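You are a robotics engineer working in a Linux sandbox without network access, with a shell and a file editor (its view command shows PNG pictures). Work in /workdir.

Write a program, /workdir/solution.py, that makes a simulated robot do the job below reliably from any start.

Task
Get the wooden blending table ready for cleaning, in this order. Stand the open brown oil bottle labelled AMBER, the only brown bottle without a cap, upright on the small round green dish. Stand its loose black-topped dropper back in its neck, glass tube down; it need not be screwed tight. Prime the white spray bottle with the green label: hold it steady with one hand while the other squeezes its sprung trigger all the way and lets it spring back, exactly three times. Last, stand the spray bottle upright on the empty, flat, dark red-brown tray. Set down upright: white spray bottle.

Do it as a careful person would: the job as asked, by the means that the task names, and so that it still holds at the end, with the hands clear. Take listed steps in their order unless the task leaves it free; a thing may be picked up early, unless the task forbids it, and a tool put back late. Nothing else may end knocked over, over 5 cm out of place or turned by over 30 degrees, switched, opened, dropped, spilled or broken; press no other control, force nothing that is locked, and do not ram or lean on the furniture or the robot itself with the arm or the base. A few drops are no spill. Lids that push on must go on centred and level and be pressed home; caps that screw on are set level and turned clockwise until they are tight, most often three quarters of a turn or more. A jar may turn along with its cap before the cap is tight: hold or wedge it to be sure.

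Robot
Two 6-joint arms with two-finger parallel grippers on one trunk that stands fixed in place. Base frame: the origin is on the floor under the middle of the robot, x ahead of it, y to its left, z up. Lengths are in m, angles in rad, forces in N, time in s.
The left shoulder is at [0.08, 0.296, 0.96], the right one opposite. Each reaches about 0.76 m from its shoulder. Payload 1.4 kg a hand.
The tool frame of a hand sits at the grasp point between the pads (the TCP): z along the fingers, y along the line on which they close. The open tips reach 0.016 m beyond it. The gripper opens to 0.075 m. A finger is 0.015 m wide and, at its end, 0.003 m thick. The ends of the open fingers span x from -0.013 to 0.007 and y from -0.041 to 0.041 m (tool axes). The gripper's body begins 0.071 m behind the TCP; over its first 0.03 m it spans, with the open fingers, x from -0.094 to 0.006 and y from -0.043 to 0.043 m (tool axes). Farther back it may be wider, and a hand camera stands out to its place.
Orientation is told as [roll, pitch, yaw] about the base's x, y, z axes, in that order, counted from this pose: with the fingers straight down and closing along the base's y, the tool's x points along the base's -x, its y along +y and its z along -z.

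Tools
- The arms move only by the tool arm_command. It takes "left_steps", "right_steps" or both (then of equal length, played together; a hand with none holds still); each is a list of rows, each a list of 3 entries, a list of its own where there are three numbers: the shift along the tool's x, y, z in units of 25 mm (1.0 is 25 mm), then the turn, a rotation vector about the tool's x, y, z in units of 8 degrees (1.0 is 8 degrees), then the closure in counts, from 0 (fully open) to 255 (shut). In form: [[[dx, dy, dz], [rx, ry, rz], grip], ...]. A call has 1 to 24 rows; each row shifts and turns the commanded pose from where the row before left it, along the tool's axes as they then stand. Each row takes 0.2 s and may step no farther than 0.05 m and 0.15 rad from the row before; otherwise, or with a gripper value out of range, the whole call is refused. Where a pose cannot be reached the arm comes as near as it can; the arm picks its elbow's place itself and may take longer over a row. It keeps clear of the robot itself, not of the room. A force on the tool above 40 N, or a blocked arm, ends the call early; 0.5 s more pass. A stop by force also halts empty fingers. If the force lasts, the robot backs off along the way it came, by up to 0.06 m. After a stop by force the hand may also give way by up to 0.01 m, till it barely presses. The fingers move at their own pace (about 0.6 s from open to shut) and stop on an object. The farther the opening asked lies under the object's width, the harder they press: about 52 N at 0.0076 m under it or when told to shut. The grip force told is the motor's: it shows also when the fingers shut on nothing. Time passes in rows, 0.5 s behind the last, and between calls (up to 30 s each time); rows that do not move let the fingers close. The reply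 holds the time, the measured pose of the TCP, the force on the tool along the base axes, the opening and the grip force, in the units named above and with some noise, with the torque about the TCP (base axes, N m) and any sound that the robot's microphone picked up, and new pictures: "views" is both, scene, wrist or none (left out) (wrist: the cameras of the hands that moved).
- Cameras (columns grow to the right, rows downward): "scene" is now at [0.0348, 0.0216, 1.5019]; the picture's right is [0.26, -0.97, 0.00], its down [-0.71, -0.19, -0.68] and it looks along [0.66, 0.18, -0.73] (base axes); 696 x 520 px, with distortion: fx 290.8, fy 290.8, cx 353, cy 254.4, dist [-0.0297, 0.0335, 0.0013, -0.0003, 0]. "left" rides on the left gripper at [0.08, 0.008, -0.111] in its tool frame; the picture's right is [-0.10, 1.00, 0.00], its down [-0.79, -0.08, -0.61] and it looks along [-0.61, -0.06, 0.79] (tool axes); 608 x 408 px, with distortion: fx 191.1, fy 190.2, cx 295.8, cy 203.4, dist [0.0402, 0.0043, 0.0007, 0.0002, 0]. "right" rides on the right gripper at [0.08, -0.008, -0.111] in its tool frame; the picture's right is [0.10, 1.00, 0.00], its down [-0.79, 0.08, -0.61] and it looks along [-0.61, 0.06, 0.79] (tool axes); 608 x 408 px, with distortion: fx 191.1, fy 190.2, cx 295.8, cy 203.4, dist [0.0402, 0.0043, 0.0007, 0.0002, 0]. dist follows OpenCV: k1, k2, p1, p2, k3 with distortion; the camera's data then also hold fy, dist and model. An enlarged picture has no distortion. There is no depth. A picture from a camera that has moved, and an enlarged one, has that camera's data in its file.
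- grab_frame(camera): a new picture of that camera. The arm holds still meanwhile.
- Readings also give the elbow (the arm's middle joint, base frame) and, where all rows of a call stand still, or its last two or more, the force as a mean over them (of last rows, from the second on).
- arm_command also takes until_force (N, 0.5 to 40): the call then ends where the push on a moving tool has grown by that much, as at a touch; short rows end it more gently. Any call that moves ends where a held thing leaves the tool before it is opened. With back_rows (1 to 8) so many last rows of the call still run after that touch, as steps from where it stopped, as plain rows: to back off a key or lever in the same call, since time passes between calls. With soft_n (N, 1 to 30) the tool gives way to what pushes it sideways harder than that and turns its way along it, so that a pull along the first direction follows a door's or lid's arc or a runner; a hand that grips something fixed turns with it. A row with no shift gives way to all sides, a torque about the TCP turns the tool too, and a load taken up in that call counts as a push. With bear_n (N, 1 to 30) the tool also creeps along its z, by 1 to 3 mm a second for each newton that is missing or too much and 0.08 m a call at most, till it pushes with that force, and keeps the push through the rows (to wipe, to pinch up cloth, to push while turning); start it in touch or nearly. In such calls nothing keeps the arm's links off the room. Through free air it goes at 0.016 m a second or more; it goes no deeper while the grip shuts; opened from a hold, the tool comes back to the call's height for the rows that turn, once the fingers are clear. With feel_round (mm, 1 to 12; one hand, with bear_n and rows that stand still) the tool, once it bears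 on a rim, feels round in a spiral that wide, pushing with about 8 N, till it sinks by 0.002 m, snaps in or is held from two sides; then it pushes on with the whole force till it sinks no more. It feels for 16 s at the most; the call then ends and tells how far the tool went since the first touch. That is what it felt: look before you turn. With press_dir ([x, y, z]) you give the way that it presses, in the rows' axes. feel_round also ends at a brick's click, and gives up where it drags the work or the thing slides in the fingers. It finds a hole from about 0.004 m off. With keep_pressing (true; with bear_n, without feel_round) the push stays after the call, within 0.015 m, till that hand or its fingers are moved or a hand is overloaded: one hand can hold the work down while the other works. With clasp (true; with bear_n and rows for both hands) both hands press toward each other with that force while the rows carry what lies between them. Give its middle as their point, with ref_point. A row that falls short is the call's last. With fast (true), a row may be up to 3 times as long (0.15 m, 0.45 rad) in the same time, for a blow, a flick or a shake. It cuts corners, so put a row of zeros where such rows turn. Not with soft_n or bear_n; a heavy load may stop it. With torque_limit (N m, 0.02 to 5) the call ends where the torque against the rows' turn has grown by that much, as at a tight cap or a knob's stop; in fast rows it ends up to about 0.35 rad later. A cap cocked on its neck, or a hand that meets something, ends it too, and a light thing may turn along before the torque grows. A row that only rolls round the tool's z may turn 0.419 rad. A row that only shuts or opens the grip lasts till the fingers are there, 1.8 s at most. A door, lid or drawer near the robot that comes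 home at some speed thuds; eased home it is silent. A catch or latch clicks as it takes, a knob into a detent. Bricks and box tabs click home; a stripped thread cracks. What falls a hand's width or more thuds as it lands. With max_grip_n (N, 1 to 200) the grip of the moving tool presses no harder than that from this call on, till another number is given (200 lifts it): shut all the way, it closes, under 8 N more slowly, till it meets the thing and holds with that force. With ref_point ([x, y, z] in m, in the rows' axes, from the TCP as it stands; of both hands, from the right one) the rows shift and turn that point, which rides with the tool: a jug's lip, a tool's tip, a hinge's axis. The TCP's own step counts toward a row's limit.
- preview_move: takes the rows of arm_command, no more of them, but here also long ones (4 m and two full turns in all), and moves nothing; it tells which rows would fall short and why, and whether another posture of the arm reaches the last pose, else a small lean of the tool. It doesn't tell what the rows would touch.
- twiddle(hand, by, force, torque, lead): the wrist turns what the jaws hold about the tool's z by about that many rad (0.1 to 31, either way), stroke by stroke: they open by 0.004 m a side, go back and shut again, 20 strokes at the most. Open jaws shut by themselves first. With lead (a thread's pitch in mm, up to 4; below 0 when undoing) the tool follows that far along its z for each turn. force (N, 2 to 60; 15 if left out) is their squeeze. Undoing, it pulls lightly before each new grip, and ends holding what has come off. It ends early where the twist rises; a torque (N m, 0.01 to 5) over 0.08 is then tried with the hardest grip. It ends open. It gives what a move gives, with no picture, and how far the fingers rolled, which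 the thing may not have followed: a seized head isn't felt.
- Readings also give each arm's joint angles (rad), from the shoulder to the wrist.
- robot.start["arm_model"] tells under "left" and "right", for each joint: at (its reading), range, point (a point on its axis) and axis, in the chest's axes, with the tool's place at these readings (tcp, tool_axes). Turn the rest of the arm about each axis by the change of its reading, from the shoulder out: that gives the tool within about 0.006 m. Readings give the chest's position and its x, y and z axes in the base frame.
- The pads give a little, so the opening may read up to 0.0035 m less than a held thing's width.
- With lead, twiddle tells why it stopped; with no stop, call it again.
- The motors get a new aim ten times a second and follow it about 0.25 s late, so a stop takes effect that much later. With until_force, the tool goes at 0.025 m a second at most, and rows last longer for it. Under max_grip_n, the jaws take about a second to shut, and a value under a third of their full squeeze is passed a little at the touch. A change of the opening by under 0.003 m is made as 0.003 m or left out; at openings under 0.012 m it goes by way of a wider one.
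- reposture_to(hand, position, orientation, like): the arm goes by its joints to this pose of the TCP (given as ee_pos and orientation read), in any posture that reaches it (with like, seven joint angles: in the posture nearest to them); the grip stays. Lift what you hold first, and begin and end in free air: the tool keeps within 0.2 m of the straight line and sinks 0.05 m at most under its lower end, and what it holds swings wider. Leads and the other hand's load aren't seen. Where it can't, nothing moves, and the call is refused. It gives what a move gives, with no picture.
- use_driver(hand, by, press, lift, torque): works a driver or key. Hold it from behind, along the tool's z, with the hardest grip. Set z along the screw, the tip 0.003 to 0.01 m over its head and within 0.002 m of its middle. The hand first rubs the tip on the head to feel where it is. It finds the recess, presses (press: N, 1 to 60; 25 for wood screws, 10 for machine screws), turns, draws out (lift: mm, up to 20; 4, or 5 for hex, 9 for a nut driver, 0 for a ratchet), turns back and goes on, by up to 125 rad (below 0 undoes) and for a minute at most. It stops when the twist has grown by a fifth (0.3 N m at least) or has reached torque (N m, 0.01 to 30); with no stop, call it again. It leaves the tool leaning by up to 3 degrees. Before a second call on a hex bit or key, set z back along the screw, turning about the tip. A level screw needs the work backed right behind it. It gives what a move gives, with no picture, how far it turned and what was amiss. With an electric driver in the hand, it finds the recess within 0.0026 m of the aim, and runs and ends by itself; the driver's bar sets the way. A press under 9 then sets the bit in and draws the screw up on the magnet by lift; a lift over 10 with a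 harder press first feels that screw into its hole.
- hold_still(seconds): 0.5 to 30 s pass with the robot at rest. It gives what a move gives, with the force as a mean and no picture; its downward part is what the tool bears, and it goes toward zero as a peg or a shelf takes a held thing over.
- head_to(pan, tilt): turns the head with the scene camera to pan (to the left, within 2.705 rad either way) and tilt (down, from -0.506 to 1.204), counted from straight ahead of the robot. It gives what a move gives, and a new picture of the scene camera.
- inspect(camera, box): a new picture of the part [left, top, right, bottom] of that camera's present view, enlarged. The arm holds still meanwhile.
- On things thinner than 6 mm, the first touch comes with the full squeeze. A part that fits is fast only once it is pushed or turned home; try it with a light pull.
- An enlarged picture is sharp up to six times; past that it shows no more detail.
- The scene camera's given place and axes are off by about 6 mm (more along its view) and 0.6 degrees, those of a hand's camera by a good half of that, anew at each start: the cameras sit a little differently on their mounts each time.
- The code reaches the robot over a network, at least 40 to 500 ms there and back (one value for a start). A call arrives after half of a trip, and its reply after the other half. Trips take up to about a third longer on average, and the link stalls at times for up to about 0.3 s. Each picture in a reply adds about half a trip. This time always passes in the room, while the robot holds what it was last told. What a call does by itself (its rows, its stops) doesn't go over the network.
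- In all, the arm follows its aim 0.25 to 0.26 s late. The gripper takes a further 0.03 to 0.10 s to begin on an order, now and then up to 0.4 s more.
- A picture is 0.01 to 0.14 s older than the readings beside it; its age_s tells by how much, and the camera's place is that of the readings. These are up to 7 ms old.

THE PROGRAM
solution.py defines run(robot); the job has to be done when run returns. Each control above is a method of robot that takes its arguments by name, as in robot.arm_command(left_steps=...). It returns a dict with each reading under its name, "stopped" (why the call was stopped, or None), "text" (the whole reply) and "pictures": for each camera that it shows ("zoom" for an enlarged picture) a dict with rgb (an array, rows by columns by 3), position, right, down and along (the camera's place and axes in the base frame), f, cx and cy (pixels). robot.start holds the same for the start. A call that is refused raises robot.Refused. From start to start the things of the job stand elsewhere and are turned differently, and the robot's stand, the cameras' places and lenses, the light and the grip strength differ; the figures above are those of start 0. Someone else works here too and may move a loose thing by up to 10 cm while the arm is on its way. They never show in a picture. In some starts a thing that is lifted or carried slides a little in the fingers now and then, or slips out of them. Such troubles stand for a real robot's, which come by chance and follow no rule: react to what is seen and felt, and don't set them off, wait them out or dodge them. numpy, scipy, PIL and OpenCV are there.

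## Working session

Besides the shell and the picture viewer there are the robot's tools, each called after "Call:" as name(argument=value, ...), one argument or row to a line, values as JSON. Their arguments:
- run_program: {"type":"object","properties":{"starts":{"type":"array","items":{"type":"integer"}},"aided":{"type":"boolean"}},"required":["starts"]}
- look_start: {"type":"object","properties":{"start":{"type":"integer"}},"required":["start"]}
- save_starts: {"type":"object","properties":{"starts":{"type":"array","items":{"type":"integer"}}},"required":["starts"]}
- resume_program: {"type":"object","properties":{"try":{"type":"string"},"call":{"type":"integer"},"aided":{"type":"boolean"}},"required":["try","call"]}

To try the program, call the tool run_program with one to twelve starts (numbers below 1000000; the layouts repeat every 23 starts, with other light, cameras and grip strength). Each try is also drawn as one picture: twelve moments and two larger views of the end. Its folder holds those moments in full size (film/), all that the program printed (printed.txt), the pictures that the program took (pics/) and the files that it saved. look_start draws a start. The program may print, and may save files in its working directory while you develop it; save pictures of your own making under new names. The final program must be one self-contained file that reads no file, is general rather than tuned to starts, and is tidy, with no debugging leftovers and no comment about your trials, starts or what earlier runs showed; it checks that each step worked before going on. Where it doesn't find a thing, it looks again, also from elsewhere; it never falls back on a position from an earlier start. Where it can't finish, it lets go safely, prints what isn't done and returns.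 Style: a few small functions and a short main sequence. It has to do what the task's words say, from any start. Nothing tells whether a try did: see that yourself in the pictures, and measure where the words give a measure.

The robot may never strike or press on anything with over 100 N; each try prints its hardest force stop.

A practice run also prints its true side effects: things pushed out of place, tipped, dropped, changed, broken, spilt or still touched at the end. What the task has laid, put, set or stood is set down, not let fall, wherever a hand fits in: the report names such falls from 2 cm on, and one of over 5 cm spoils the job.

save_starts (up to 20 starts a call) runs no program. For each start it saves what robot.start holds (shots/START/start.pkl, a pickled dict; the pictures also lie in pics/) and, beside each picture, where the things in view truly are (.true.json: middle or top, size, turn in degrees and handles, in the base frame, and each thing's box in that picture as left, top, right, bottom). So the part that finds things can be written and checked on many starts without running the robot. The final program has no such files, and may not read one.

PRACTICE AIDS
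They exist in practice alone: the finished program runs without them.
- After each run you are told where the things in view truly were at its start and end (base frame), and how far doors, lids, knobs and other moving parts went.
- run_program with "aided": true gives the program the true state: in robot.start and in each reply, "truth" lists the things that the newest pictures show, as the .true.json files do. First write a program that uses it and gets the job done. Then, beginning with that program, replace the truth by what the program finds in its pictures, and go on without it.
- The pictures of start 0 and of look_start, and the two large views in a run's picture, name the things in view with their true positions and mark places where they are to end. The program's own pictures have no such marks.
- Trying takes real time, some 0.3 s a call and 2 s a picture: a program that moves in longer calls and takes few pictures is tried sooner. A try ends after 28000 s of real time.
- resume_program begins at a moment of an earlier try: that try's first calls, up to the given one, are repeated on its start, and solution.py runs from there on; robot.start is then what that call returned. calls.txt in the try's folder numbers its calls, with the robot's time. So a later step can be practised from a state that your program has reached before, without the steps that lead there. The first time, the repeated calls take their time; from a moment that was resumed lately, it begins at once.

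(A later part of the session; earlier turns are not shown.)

View /workdir/view/a.png

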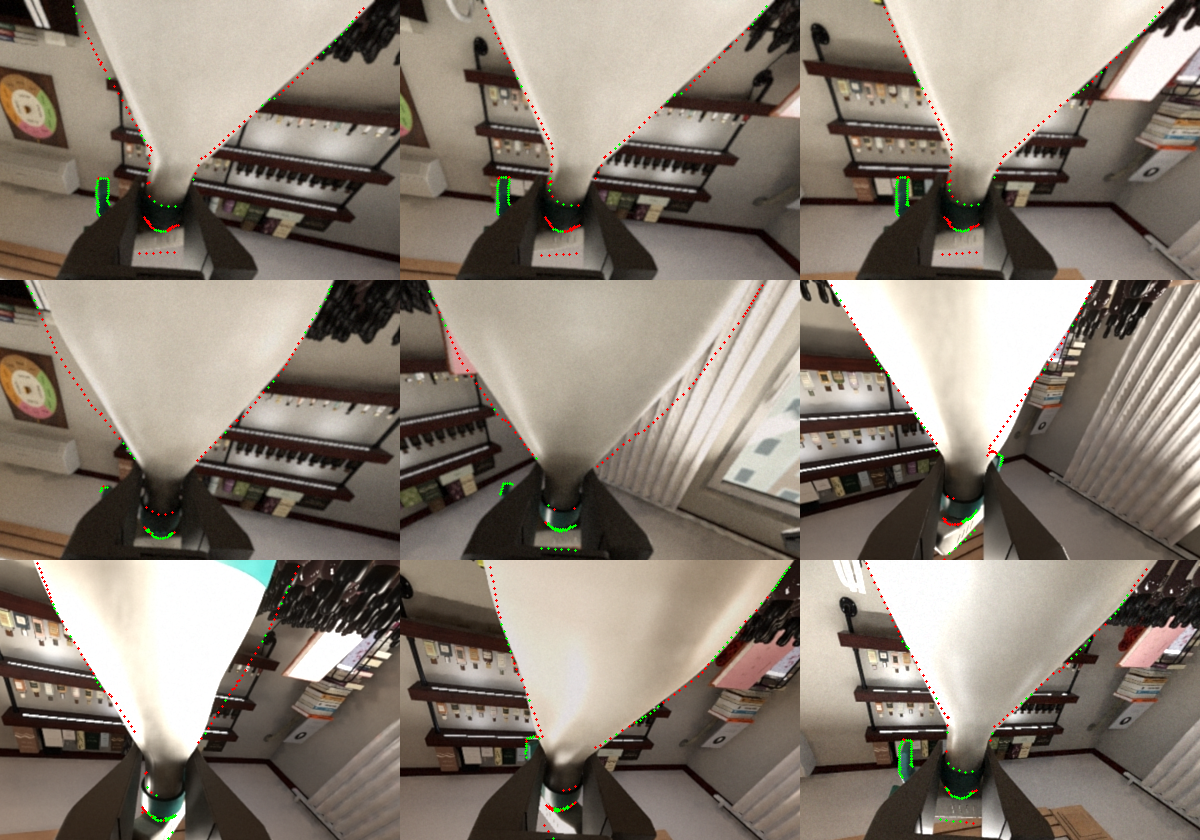

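```bash
cd /workdir && wc -l src/* && cat src/10_head.py src/20_view.py src/30_shapes.py src/40_fit.py
```

```text
   78 src/10_head.py
  103 src/20_view.py
   59 src/30_shapes.py
  145 src/40_fit.py
   79 src/45_find.py
  150 src/50_arm.py
  186 src/60_plan.py
  187 src/65_bench.py
  269 src/70_moves.py
  324 src/80_main.py
 1580 total
"""Oil bottle onto the dish, dropper into its neck, spray bottle primed and stood on the tray."""
from collections import namedtuple
from copy import copy
from itertools import cycle

import cv2
import numpy as np
from scipy.optimize import least_squares
from scipy.spatial.transform import Rotation, Slerp

TABLE = 0.93
UP = np.array([0.0, 0.0, 1.0])
DEG = np.pi / 180


class Setback(Exception):
    """A step did not go as planned."""


# ---------------------------------------------------------------- poses

Pose = namedtuple("Pose", "p R")
FINGERS_DOWN = np.diag([-1.0, 1.0, -1.0])
FINGERS_AHEAD = np.array([[0.0, 0.0, 1.0], [0.0, 1.0, 0.0], [-1.0, 0.0, 0.0]])


def rot(vector):
    return Rotation.from_rotvec(vector).as_matrix()


def rotvec(matrix):
    return Rotation.from_matrix(matrix).as_rotvec()


def unit(v):
    return v / np.linalg.norm(v, axis=-1, keepdims=True)


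def level(heading):
    return np.array([np.cos(heading), np.sin(heading), 0.0])


def bearing(v):
    return np.arctan2(v[1], v[0])


def shifted(pose, by):
    return Pose(pose.p + by, pose.R)


def within(frame, pose):
    """The pose as seen from frame."""
    return Pose((pose.p - frame.p) @ frame.R, frame.R.T @ pose.R)


def riding(frame, local):
    """The pose of what lies at local within frame."""
    return Pose(frame.p + frame.R @ local.p, frame.R @ local.R)


def apart(a, b):
    """The distance of two poses as seen from above."""
    return np.linalg.norm((a.p - b.p)[:2])


def lean(pose):
    return np.arccos(pose.R[2, 2].clip(-1, 1))


def paced(way, step):
    """Poses along a way of poses, at most step apart, that start and end gently."""
    turns = Rotation.from_matrix([pose.R for pose in way])
    points = np.array([pose.p for pose in way])
    lengths = np.maximum(np.linalg.norm(np.diff(points, axis=0), axis=1), 0.3 * (turns[1:] * turns[:-1].inv()).magnitude())
    marks = np.r_[0, np.cumsum(lengths + 1e-9)]
    t = np.linspace(0, 1, int(np.ceil(1.5 * marks[-1] / step)) + 1)[1:]
    at = marks[-1] * (t * t * (3 - 2 * t)).clip(0, 1)
    return list(map(Pose, np.stack([np.interp(at, marks, x) for x in points.T], 1), Slerp(marks, turns)(at).as_matrix()))


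# ---------------------------------------------------------------- pictures

class View:
    """A picture with its camera; turn and shift correct the camera's told pose."""

    def __init__(self, picture, turn=np.eye(3), shift=np.zeros(3)):
        self.rgb = picture["rgb"]
        self.size = np.array(self.rgb.shape[1::-1])
        self.position = picture["position"] + shift
        self.axes = np.array([picture[k] for k in ("right", "down", "along")]) @ turn.T
        self.focal = np.array([picture["f"], picture.get("fy", picture["f"])])
        self.centre = np.array([picture["cx"], picture["cy"]])
        self.dist = np.array(picture.get("dist", np.zeros(5)), float)

    def pixels(self, points):
        local = (points - self.position) @ self.axes.T
        xy = local[..., :2] / np.maximum(local[..., 2:], 1e-3)
        r2 = np.minimum((xy * xy).sum(-1, keepdims=True), 5)
        k1, k2, p1, p2, _ = self.dist
        swirl = np.array([p2, p1])
        xy = xy * (1 + k1 * r2 + k2 * r2 * r2 + 2 * (xy @ swirl)[..., None]) + swirl * r2
        return self.centre + self.focal * xy

    def rays(self, pixels):
        xy = (np.reshape(pixels, (-1, 1, 2)) - self.centre) / self.focal
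        xy = cv2.undistortPoints(xy, np.eye(3), self.dist).reshape(-1, 2)
        return unit(np.c_[xy, np.ones(len(xy))] @ self.axes)

    def depth(self, points):
        return (points - self.position) @ self.axes[2]

    def shows(self, pixels):
        return ((pixels >= 0) & (pixels <= self.size - 1)).all(-1)


def sample(image, pixels):
    """The image's values at pixels (any shape by 2), interpolated."""
    flat = pixels.reshape(-1, 2).astype(np.float32)
    padded = np.resize(flat, (len(flat) // 1024 + 1, 1024, 2))
    values = cv2.remap(image, padded, None, cv2.INTER_LINEAR, borderMode=cv2.BORDER_REPLICATE)
    return values.reshape(-1, *image.shape[2:])[:len(flat)].reshape(pixels.shape[:-1] + image.shape[2:])


def ramp(values, zero, one):
    return np.clip((values - zero) / (one - zero), 0, 1)


def table_grid(step):
    x, y = np.meshgrid(np.arange(0.28, 0.86, step), np.arange(-0.56, 0.66, step), indexing="ij")
    return np.stack([x, y, np.full_like(x, TABLE)], -1)


def wood_colour(view):
    """The table top's colour in this view, in a list that is empty if it isn't shown: the reference for all colours."""
    pixels = view.pixels(table_grid(0.01))
    seen = sample(view.rgb, pixels[view.shows(pixels)]).astype(float).reshape(-1, 3)
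    wood = seen[(seen[:, 2] < 0.7 * seen[:, 0]) & (seen[:, 1] > 0.55 * seen[:, 0]) & (seen[:, 0] > 90)]
    return [np.median(wood, 0)] if len(wood) > 30 else []


def colour_maps(view, wood):
    """For each colour class, how well each pixel belongs to it (0 to 1)."""
    rgb = (cv2.GaussianBlur(view.rgb.astype(np.float32), (0, 0), 0.7) / wood * [1, 0.71, 0.45]).astype(np.float32)
    r, g, b = cv2.split(rgb + 0.02)
    green = ramp(g / r, 1.0, 1.12) * ramp(g, 0.12, 0.2) * ramp(b / g, 1.25, 1.1)
    maps = {
        "rgb": rgb,
        "dark": ramp(r, 0.55, 0.35) * (1 - green),
        "black": ramp(r, 0.3, 0.17) * (1 - green),
        "green": green,
        "teal": ramp(g / r, 0.95, 1.15) * ramp(g, 0.07, 0.13) * ramp(b / r, 0.8, 1.0),
        "pale": ramp(b / r, 0.62, 0.76) * ramp(r, 0.4, 0.55) * (1 - green),
        "glaze": ramp(g / r, 0.87, 0.98) * ramp(g, 0.08, 0.15),
        "white": ramp(b / r, 0.55, 0.68) * ramp(g, 0.12, 0.25),
        "steel": ramp(b / r, 0.5, 0.65),
        "tray": np.maximum(ramp(g, 0.2, 0.13), ramp(g, 0.45, 0.35) * ramp(b / g, 0.68, 0.8)) * ramp(g / r, 1.1, 1.0),
        "dim": ramp(g, 0.47, 0.35) * ramp(r, 0.12, 0.2) * ramp(g / r, 1.02, 0.92),
    }
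    maps["oil"] = np.maximum(maps["dark"], maps["pale"])
    maps["label"] = np.maximum(maps["dark"], maps["white"] * (1 - green))
    return maps


def squaring(view, free):
    """The turn of the view that makes the room's straight edges upright and square."""
    grey = (255 * (cv2.cvtColor(view.rgb, cv2.COLOR_RGB2GRAY) / 255) ** 0.7).astype(np.uint8)
    ends = cv2.createLineSegmentDetector().detect(grey)[0].reshape(-1, 2, 2)
    length = np.linalg.norm(ends[:, 0] - ends[:, 1], axis=1)
    keep = (length > 12) & (sample(free, ends.mean(1)) > 0)
    a, b = view.rays(ends[keep, 0]), view.rays(ends[keep, 1])
    middle, normal, weight = unit(a + b), unit(np.cross(a, b)), np.sqrt(length[keep].clip(None, 80) / 20)

    def slants(x):
        return normal @ rot(x).T / np.sqrt((1 - (middle @ rot(x).T) ** 2).clip(0.05)) / DEG

    x = np.zeros(3)
    for scale in (5, 3, 2, 1.3, 1, 0.7):
        nearest = np.arange(len(normal)), np.abs(slants(x)).argmin(1)
        trust = weight / (1 + (slants(x)[nearest] / scale) ** 2)
        x = least_squares(lambda x: np.r_[trust * slants(x)[nearest], x / (4 * DEG)], x).x
    return rot(x)


# ---------------------------------------------------------------- the things' shapes
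# Convex parts as point clouds; the origin is the middle of the foot, x along the nozzle.

def rings(*levels, power=2):
    """Stacked rings from (half length, half width, height) in mm; a higher power squares them."""
    a = np.arange(0, 360, 7.5) * DEG
    c, s = (np.sign(f) * np.abs(f) ** (2 / power) for f in (np.cos(a), np.sin(a)))
    return np.vstack([np.c_[x * c, y * s, np.full_like(a, z)] for x, y, z in levels]) / 1000


def turned(*profile):
    return rings(*[(r, r, z) for r, z in profile])


def slab(half, *corners):
    """A plate of the given half thickness with (x, z) corners, in mm."""
    return np.array([(x, y, z) for x, z in corners for y in (-half, half)]) / 1000


SHAPES = {
    "bottle": [("label", turned((22.4, 14.1), (22.4, 54.4))),
               ("dark", turned((20.2, 0), (22.1, 2.5), (22.1, 14.1))),
               ("dark", turned((22.1, 54.4), (22.1, 62), (21.4, 67), (18.4, 72), (13.5, 76), (9.5, 78.5))),
               ("dark", turned((8.9, 78), (8.9, 93)))],
    "dropper": [("black", turned((13.15, 62.4), (13.15, 80.3), (11.6, 82.8))),
                ("black", turned((6.7, 82.8), (6.7, 95))),
                ("black", turned((6.7, 94), (7.5, 101.6), (6.2, 107.4), (2.5, 109.8)))],
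    "dish": [("glaze", turned((39, 8.5), (39, 10)))],
    "tray": [("tray", rings((72.3, 52.3, 1), (74.5, 54.5, 7), (74.3, 54.3, 11.5), power=15))],
    "spray": [("white", rings((47, 25, 0), *[(51, 29, z) for z in (6, 40, 70, 100)], (47, 27.5, 120), (37, 23.5, 140), power=2.8)),
              ("white", rings((37, 23.5, 140), (24, 18, 160), (17, 15, 172), power=2.3)),
              ("white", turned((15, 172), (13, 182), (13, 208))),
              ("white", slab(11, (-37, 238), (-20, 238), (43, 248), (44, 268), (-22, 269), (-31, 261))),
              ("white", slab(11, (-40, 231), (-35, 226), (-20, 238), (-37, 238))),
              ("teal", turned((16, 208), (16, 227))),
              ("teal", turned((10.5, 227), (10.5, 238))),
              ("teal", slab(5, (33.5, 245), (39.5, 246), (46, 222), (40, 222))),
              ("teal", slab(5, (40, 222), (46, 222), (44.5, 201), (38.5, 201))),
              ("teal", slab(7, (45, 252), (57, 252), (57, 267), (45, 267)))],
}
THINGS = ("spray", "dropper", "bottle", "dish", "tray")
FALLEN = {"bottle": "fallen bottle", "dropper": "fallen dropper"}
# On its side a thing has its top toward x, and its origin under the place where it is taken.
SHAPES["fallen bottle"] = [(colour, cloud[:, ::-1] + [-0.056, 0, 0.0224]) for colour, cloud in SHAPES["bottle"]]
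SHAPES["fallen dropper"] = [(colour, cloud[:, ::-1] + [-0.074, 0, 0.0131]) for colour, cloud in SHAPES["dropper"]]


def middle_of(shape):
    return np.mean([cloud.mean(0) for _, cloud in shape], 0)


def place(pose, local):
    return pose.p + local @ pose.R.T


def standing(p, yaw=0.0):
    return Pose(np.array([p[0], p[1], TABLE]), rot(UP * yaw))


# ---------------------------------------------------------------- fitting outlines

def uncovered(view, covers):
    """The mask of the pixels that these convex clouds leave free."""
    free = np.ones(view.rgb.shape[:2], np.uint8)
    for cloud in covers:
        if view.depth(cloud).min() > 0.02:
            cv2.fillConvexPoly(free, cv2.convexHull(view.pixels(cloud).astype(np.int32)), 0)
    return free


class Sight:
    """A view with its colour maps and the mask of its free pixels."""

    def __init__(self, view, wood, covers=()):
        self.view, self.maps, self.free = view, colour_maps(view, wood), uncovered(view, covers)

    def shows(self, pixels):
        return self.view.shows(pixels) & (sample(self.free, pixels) > 0)


def outline(view, shape, pose, count=50):
    """For each part: its colour, and the local points, pixels and outward normals of its visible outline."""
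    hulls, toward = [], ((view.position - pose.p) @ pose.R) * [1, 1, 0]
    for colour, cloud in shape:
        pixels = view.pixels(place(pose, cloud)).astype(np.float32)
        near = np.flatnonzero((np.abs(pixels - view.size / 2) < 2 * view.size).all(1))
        if len(near) > 3:
            order = near[cv2.convexHull(pixels[near], returnPoints=False)[:, 0]]
            hulls.append((colour, cloud[order], pixels[order], cloud.mean(0)))
    spacing = min(sum(cv2.arcLength(h[2], True) for h in hulls) / (count * (1 + len(hulls))), 400 / count)
    parts = []
    for colour, corners, hull, _ in hulls:
        sides = np.roll(hull, -1, 0) - hull
        lengths = np.r_[0, np.cumsum(np.linalg.norm(sides, axis=1))]
        marks = np.arange(0, lengths[-1] - 0.1, spacing / (4 if colour == "teal" else 1))
        at = np.interp(marks, lengths, np.arange(len(lengths)))
        k, share = at.astype(int), (at % 1)[:, None]
        local = corners[k] + share * (np.roll(corners, -1, 0) - corners)[k]
        pixels, normals = view.pixels(place(pose, local)), unit(sides[k][:, ::-1] * [1, -1])
        keep = (np.abs(pixels - view.size / 2) < 0.7 * view.size).all(1)
        for other_colour, _, other, middle in hulls:
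            if other is not hull:
                beside = np.array([cv2.pointPolygonTest(other, q, False) < 0 for q in pixels + 2 * normals])
                keep &= beside | (((local - middle) @ toward > 0) & ([colour, other_colour].count("teal") == 1))
        if keep.any():
            parts.append((colour, local[keep], pixels[keep], normals[keep]))
    return parts


def slide(sight, shape, pose, reach):
    """Score and pose where the outline, slid across the picture by up to reach, best parts colour from ground."""
    view = sight.view
    metres = view.depth(place(pose, middle_of(shape))) / view.focal[0]
    steps = np.linspace(-reach, reach, 21) / metres
    shifts = np.stack(np.meshgrid(steps, steps), -1).reshape(-1, 1, 2)
    gap, contrasts, shown = max(2.0, steps[1] - steps[0]), [], []
    for colour, _, pixels, normals in outline(view, shape, pose, 25):
        at = pixels + shifts
        contrasts.append(sample(sight.maps[colour], at - gap * normals) - sample(sight.maps[colour], at + gap * normals))
        shown.append(sight.shows(at))
    if not shown:
        return 0.0, pose
    shown = np.hstack(shown)
    score = (np.hstack(contrasts) * shown).mean(1) / shown.mean(1).clip(0.4)
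    return score.max(), shifted(pose, shifts[score.argmax(), 0] @ view.axes[:2] * metres)


def edges(sight, shape, pose, width):
    """Outline points, the pixels of the nearby edges, the normals, and how sure each edge is."""
    offsets = np.arange(-np.ceil(2.5 * width) - 3, np.ceil(2.5 * width) + 4)
    found = [(np.zeros((0, 3)), np.zeros((0, 2)), np.zeros((0, 2)), np.zeros(0))]
    for colour, local, pixels, normals in outline(sight.view, shape, pose):
        line = pixels[:, None] + offsets[:, None] * normals[:, None]
        rgb, member = sample(sight.maps["rgb"], line), sample(sight.maps[colour], line)
        change = np.linalg.norm(rgb[:, 4:-2] - rgb[:, 2:-4], axis=2)
        own = member[:, :-6] * (1 - 0.7 * member[:, 6:]) * np.exp(-0.5 * (offsets[3:-3] / width) ** 2)
        weight = change ** 2 * own + 1e-9
        hit = pixels + normals * (weight @ offsets[3:-3] / weight.sum(1))[:, None]
        sure = (np.minimum(change / 0.1, 1) * own).max(1)
        seen = sight.shows(line[:, 1:-1]).all(1)
        found.append((local[seen], hit[seen], normals[seen], sure[seen]))
    return [np.concatenate(column) for column in zip(*found)]


def tube_line(sight, backdrop, pose, reach):
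    """Like edges, for the middle of the dropper's faint glass tube: a band 6 mm wide that the backdrop lacks."""
    view, cell, band = sight.view, 0.00025, np.r_[[-1 / 12] * 6, [1 / 25] * 25, [-1 / 12] * 6]
    local = np.outer(np.linspace(0.009, 0.044, 36), UP)
    pixels = view.pixels(place(pose, local))
    normal = unit(pixels[-1] - pixels[0])[::-1] * [1, -1]
    across = normal * (cell * view.focal[0] / view.depth(place(pose, local)))[:, None]
    shifts, slants = np.arange(-int(reach / cell), int(reach / cell) + 1), np.arange(-12, 13)
    wide = shifts[-1] + slants[-1] + len(band) // 2
    line = pixels[:, None] + np.arange(-wide, wide + 1)[:, None] * across[:, None]
    behind = sample(backdrop.maps["rgb"], backdrop.view.pixels(view.position + view.rays(line)).reshape(line.shape))
    strip = cv2.GaussianBlur(np.log((sample(sight.maps["rgb"], line) + 0.1) / (behind + 0.1)), (0, 0), 1)
    changed = ramp(np.linalg.norm(strip - np.median(strip, 1, keepdims=True), axis=2), 0.03, 0.09)
    match = cv2.filter2D(changed, -1, band[None]) * cv2.erode(sight.shows(line).astype(np.uint8), np.ones_like(band[None]))
    ways = shifts[:, None, None] + slants[:, None] * np.linspace(-1, 1, len(local))
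    scores = match[np.arange(len(local)), np.rint(ways).astype(int) + wide]
    best = np.unravel_index((scores.mean(2) - 0.0003 * slants ** 2).argmax(), ways.shape[:2])
    return local, pixels + ways[best][:, None] * across, normal, ramp(scores[best], 0.2, 0.5)


def fit_tube(sight, backdrop, pose, ahead):
    """The dropper's pose once it is slid along ahead and swung about its collar to where the sight shows its tube."""
    local, hits, normal, sure = tube_line(sight, backdrop, pose, 0.012)
    collar, spread = 0.076 * UP, [0.008, 0.04]

    def pose_of(x):
        R = rot(x[1] * np.cross(UP, ahead)) @ pose.R
        return Pose(place(pose, collar) + x[0] * ahead - R @ collar, R)

    def misses(x):
        return np.r_[sure * ((sight.view.pixels(place(pose_of(x), local)) - hits) @ normal) / 2, x / spread]

    return pose_of(least_squares(misses, [0, 0], x_scale=spread).x)


def fit(sight, shape, guess, spread, start=None, rounds=1):
    """The pose that lays the outline on the picture's edges, and the share of the outline that is confirmed.

    spread: how far the guess may be off, along the base's axes (m) and about them (rad).
    """
    middle, start = middle_of(shape), start or guess

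    def pose_of(x):
        R = rot(x[3:]) @ guess.R
        return Pose(place(guess, middle) + x[:3] - R @ middle, R)

    def misses(x):
        return np.r_[sure * ((sight.view.pixels(place(pose_of(x), local)) - hits) * normals).sum(1) / 4, x / spread]

    x = np.r_[place(start, middle) - place(guess, middle), rotvec(start.R @ guess.R.T)]
    for width in (8, 6, 4, 3, 2, 2) * rounds:
        local, hits, normals, sure = edges(sight, shape, pose_of(x), width)
        if sure.sum() < 12:
            return guess, 0.0
        now = misses(x)
        slopes = np.stack([misses(x + step) - now for step in 1e-5 * np.eye(6)], 1) / 1e-5
        x = x - np.linalg.lstsq(slopes, now, rcond=None)[0]
    return pose_of(x), float(np.mean(sure > 0.5))
```

```bash
cd /workdir && cat src/45_find.py src/50_arm.py
```

```text
# ---------------------------------------------------------------- finding things

def lattice(toward, across, heights):
    return np.stack(np.meshgrid(toward, across, heights), -1).reshape(-1, 3) / 1000


def arc(radii, height, half=180):
    a = np.linspace(-half, half, 12) * DEG
    return np.array([(r * np.cos(t), r * np.sin(t), height) for r in radii for t in a]) / 1000


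# Colour, whether it is wanted, and points (toward the camera, across, up) where that is tested.
PROBES = {
    "bottle": [("dark", True, lattice(0, [-10, 0, 10], [68, 76])), ("dark", True, lattice(20, [-7, 0, 7], 5)),
               ("oil", True, lattice(0, [-14, 0, 14], [20, 35, 50])), ("oil", False, arc([33], 0, 80)),
               ("oil", False, lattice(0, [-30, 30, 0], [15, 45, 115]))],
    "dropper": [("black", True, lattice(0, [-6, 0, 6], [68, 74, 80])), ("black", True, lattice(0, 0, [92, 100])),
                ("oil", False, lattice(0, [-20, 20], [62, 72, 82])), ("oil", False, lattice(12, [-8, 0, 8], [40, 52]))],
    "dish": [("green", True, arc([15, 30], 8)), ("green", False, arc([48], 8))],
    "tray": [("dim", True, arc([25, 48], 4)), ("dim", False, arc([100], 4))],
    "spray": [("pale", True, lattice(0, [-15, 0, 15], [105, 130, 150])), ("pale", True, lattice(0, 0, [180, 195, 260])),
              ("pale", True, lattice(22, [-8, 8], 3)), ("pale", False, lattice(0, [-28, 28], [185, 195])),
              ("pale", False, arc([60], 0, 70))],
    "fallen bottle": [("label", True, arc([4, 14], 24)), ("dark", True, arc([12, 24], 24)), ("dark", False, arc([65, 80], 10))],
    "fallen dropper": [("black", True, arc([2, 8], 13)), ("dark", False, arc([30, 45], 5))],
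}
YAWS = dict.fromkeys(["spray", *FALLEN.values()], np.arange(0, 360, 15) * DEG) | {"tray": np.arange(0, 180, 10) * DEG}


def candidates(sight, kind, most=5):
    """The places on the table where the colours best suit a standing thing of this kind."""
    spots = table_grid(0.004).reshape(-1, 3)
    score = np.ones(len(spots))
    for colour, wanted, points in PROBES[kind]:
        toward = unit((sight.view.position - spots) * [1, 1, 0])
        frames = np.stack([toward, np.cross(UP, toward), np.broadcast_to(UP, toward.shape)], 1)
        pixels = sight.view.pixels(spots[:, None] + points @ frames)
        values = sample(sight.maps[colour], pixels)
        score *= ((values if wanted else 1 - values) * sight.view.shows(pixels)).mean(1)
        spots, score = spots[score > 0.12], score[score > 0.12]
        if not len(spots):
            return []
    best = []
    for spot in spots[np.argsort(-score)]:
        if len(best) < most and all(np.linalg.norm(spot - other) > 0.045 for other in best):
            best.append(spot)
    return best


def capped(sight, pose):
    """Whether this bottle wears a black cap where an open one shows its brown neck."""
    frame = Pose(pose.p, rot(UP * bearing(sight.view.position - pose.p)))
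    neck, shoulder = (np.median(sample(sight.maps["rgb"][..., 0], sight.view.pixels(place(frame, points))))
                      for points in (lattice(8, range(-5, 6), range(85, 92)), lattice(19, range(-9, 10), range(62, 73))))
    return neck < 0.6 * shoulder


def front_edge(sight):
    """How far ahead the table top begins."""
    grid = table_grid(0.005)[:50, 50:170]
    off = np.median(sample(sight.maps["dim"], sight.view.pixels(grid)), 1) > 0.5
    return grid[np.flatnonzero(off).max() if off.any() else 0, 0, 0]


def clutter(sight, edge, known):
    """Blocks round the dark, tall things that stand on the table besides the known ones."""
    grid = table_grid(0.008)

    def share(colour, heights):
        return np.mean([sample(sight.maps[colour], sight.view.pixels(grid + h * UP)) for h in heights], 0)

    solid = (share("dark", [0.004, 0.07, 0.08, 0.1]) > 0.75) & (share("oil", [0.02, 0.04, 0.055]) > 0.75)
    solid &= sight.view.shows(sight.view.pixels(grid)) & (grid[..., 0] > edge + 0.12)
    for kind, pose in known.items():
        solid &= np.linalg.norm((grid - pose.p)[..., :2], axis=2) > (0.1 if kind == "tray" else 0.055)
    fronts = [strip[marks] for strip, marks in zip(np.array_split(grid, 50, 1), np.array_split(solid, 50, 1))]
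    return [(cells[0, 0] + 0.15, cells[:, 1].mean(), 0, 0.15, 0.012, 0.005, TABLE, TABLE + 0.13) for cells in fronts if len(cells) > 3]


# ---------------------------------------------------------------- the arms
# A stance is a pose of the TCP: x, y, z, heading, pitch. The jaws are level, but fingers
# that point well down also slant away from the robot, which lets the arm reach farther.

OPEN, SHUT, STEEP = 0.075, 255, 90 * DEG
PIVOT = np.array([0, 0, 0.22])  # from where a hand's unread tilt begins to its TCP
FINGER_TIP = np.array([(6, 0, 16), (6, 3, 16), (-9, 0, 16), (-15, 0, 0), (-22, 0, -10), (6, 0, -10), (6, 7.5, -10)]) / 1000
FINGER_ROOT = np.array([(-22, 0, -10), (6, 7.5, -10), (6, 0, -10), (-56, 0, -43), (-80, 0, -58), (6, 23.5, -48),
                        (6, 23.5, -70), (-60, 23.5, -70)]) / 1000
PALM = lattice([-94, -44, 6], [-43, 0, 43], [-71, -98])
WRIST = np.array([(-44, 0, -115, 30), (-44, 0, -160, 38), (-105, 0, -166, 38), (82, 0, -119, 17), (45, 0, -120, 8),
                  (12, 0, -121, 8)]) / 1000


def finger_parts(opening, outward=1):
    """The convex parts of both fingers; the root of the inner one is shorter."""
    parts = [(FINGER_TIP, 1), (FINGER_ROOT, 1), (FINGER_TIP, -1), (np.maximum(FINGER_ROOT, [-1, -1, -0.062]), -1)]
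    return [(part + [0, opening / 2, 0]) * [1, side * outward, 1] for part, side in parts]


def hand_parts(opening):
    return finger_parts(opening) + [PALM]


def hand_balls(opening):
    """The hand as balls (x, y, z, radius) in the tool frame."""
    points = np.unique(np.vstack(hand_parts(opening)), axis=0)
    return np.vstack([np.c_[points, np.full(len(points), 0.004)], WRIST])


def pose_at(stance):
    stance = np.asarray(stance)
    heading, pitch = stance[..., 3:4], stance[..., 4:5]
    slant = -20 * DEG * np.sin(heading) * ramp(pitch, 46 * DEG, 55 * DEG)
    return Pose(stance[..., :3], rot(heading * UP) @ rot(slant * [1, 0, 0]) @ rot(pitch * [0, 1, 0]) @ FINGERS_AHEAD)


def stance_of(pose):
    heading = bearing(np.cross(pose.R[:, 1], UP))
    return np.r_[pose.p, heading, np.arctan2(-pose.R[2, 2], pose.R[:, 2] @ level(heading))]


def linkage(base, poses):
    """For many poses: whether the arm reaches them, its strain, and balls along its links."""
    x, y, z = np.moveaxis(poses.R, -1, 0)
    wrist = poses.p - 0.1663 * z - 0.044 * x - base
    out = unit(wrist * [1, 1, 0])
    side = np.cross(UP, out)
    bend, pitch = np.arcsin((z * side).sum(1).clip(-1, 1)), np.arctan2(-z[:, 2], (z * out).sum(1))
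    roll, radius = np.arctan2((x * side).sum(1), (y * side).sum(1)), (wrist * out).sum(1)
    far, high = radius - 0.02 - 0.074 * np.cos(pitch), wrist[:, 2] + 0.074 * np.sin(pitch)
    span = np.hypot(far, high)
    upper = np.arctan2(high, far) + np.arccos(((0.264 ** 2 + span ** 2 - 0.2522 ** 2) / (0.528 * span)).clip(-1, 1))
    elbow_far, elbow_high = 0.264 * np.cos(upper), 0.264 * np.sin(upper)
    flex = pitch + np.arctan2(high - elbow_high, far - elbow_far) - 0.24
    reached = ((span < 0.511) & (span > 0.17) & (radius > 0.07) & (out[:, 0] > 0.1) & (upper < 2.7)
               & (np.abs(flex) < 1.42) & (np.abs(bend) < 1.2) & (np.abs(roll) < 1.95))
    elbow, joint = (base + (0.02 + f)[:, None] * out + h[:, None] * UP for f, h in ((elbow_far, elbow_high), (far, high)))
    links = [elbow + t * (joint - elbow) for t in np.linspace(0, 1, 5)] + [(elbow + base) / 2]
    balls = np.dstack([np.stack(links, 1), np.full((len(span), len(links)), 0.05)])
    return reached, bend ** 2 + 2 * ramp(span, 0.475, 0.51), balls


class Arm:
    """One arm. Its pose is the reading, corrected by what the cameras last showed."""

    def __init__(self, robot, side):
        self.robot, self.side = robot, side
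        outward = 1 if side == "left" else -1
        self.base = np.array([0.06, 0.3 * outward, 0.96])
        self.home = np.r_[self.base + 0.2 * level(30 * DEG * outward) + 0.19 * UP, 30 * DEG * outward, 40 * DEG]
        self.reply, self.grip, self.grasp, self.holding = robot.start, 0, None, 0.0
        self.turn, self.shift, self.shifts = np.eye(3), np.zeros(3), []
        self.command = self.reading

    @property
    def reading(self):
        turn = Rotation.from_euler("xyz", self.reply[self.side + "_orientation"]).as_matrix()
        return Pose(np.array(self.reply[self.side + "_ee_pos"]), turn @ FINGERS_DOWN)

    @property
    def pose(self):
        p, R = self.reading
        return Pose(p + self.shift + R @ (self.turn @ PIVOT - PIVOT), R @ self.turn)

    @property
    def lead(self):
        """How far the command lies ahead of the tool; it grows with the load on the soft joints."""
        return within(self.reading, self.command)

    @property
    def width(self):
        return self.reply[self.side + "_width"]

    @property
    def balls(self):
        """The hand and the links as balls, where they are now."""
        own, pose = hand_balls(self.width), self.pose
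        return np.vstack([np.c_[place(pose, own[:, :3]), own[:, 3]], linkage(self.base + self.shift, Pose(pose.p[None], pose.R[None]))[2][0]])

    def send(self, rows, **options):
        self.reply = self.robot.arm_command(**{self.side + "_steps": rows}, **options)
        astray = self.grip < SHUT and np.linalg.norm(rotvec(self.lead.R)) > 4 * DEG
        if astray or self.reply["stopped"]:  # the command was cut short
            self.command = self.reading
        if self.width < self.holding:
            self.lose_hold()
        if self.reply["stopped"]:
            raise Setback(f"the {self.side} arm was stopped: {self.reply['stopped']}")

    def lose_hold(self):
        self.holding = 0.0
        raise Setback(f"the {self.side} hand has lost its hold")

    def follow(self, way, step):
        poses = [self.pose] + paced([self.pose] + way, step)
        for first in range(0, len(poses) - 1, 24):
            rows = []
            for last, pose in zip(poses[first:], poses[first + 1:first + 25]):
                shift, turn, axes = pose.p - last.p, pose.R @ last.R.T, self.command.R
                rows.append([(shift @ axes / 0.025).tolist(), (rotvec(turn) @ axes / (8 * DEG)).tolist(), self.grip])
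                self.command = Pose(self.command.p + shift, turn @ axes)
            self.send(rows)

    def move(self, goal, step=0.015, near=None):
        """Go straight to goal; with near, correct till the hand rests that near it or something is in its way."""
        self.follow([goal], step)
        unmet = np.zeros(3)
        for _ in range(4 if near else 0):
            miss = goal.p - self.pose.p
            if np.linalg.norm(miss) < near:
                return
            self.follow([goal], step)
            left = goal.p - self.pose.p
            unmet += left
            if np.linalg.norm(unmet) > 0.016 and np.linalg.norm(left) > max(0.006, 0.75 * np.linalg.norm(miss)):
                return self.follow([shifted(self.pose, -unmet)], step)

    def ease(self, goal, lead):
        """Go toward goal while the command falls back to the given lead, so that a support takes the load over."""
        rest = riding(self.reading, lead)
        self.move(Pose(goal.p + rest.p - self.command.p, rest.R @ self.command.R.T @ goal.R), step=0.008)

    def jaws(self, opening, force=30):
        """Open or shut the fingers, and tell whether something clicked."""
        self.grip, self.holding = int(round(SHUT * (1 - opening / OPEN))), 0.0
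        self.send([[[0, 0, 0], [0, 0, 0], self.grip]], max_grip_n=force)
        return "click" in (self.reply.get("heard") or "")
```

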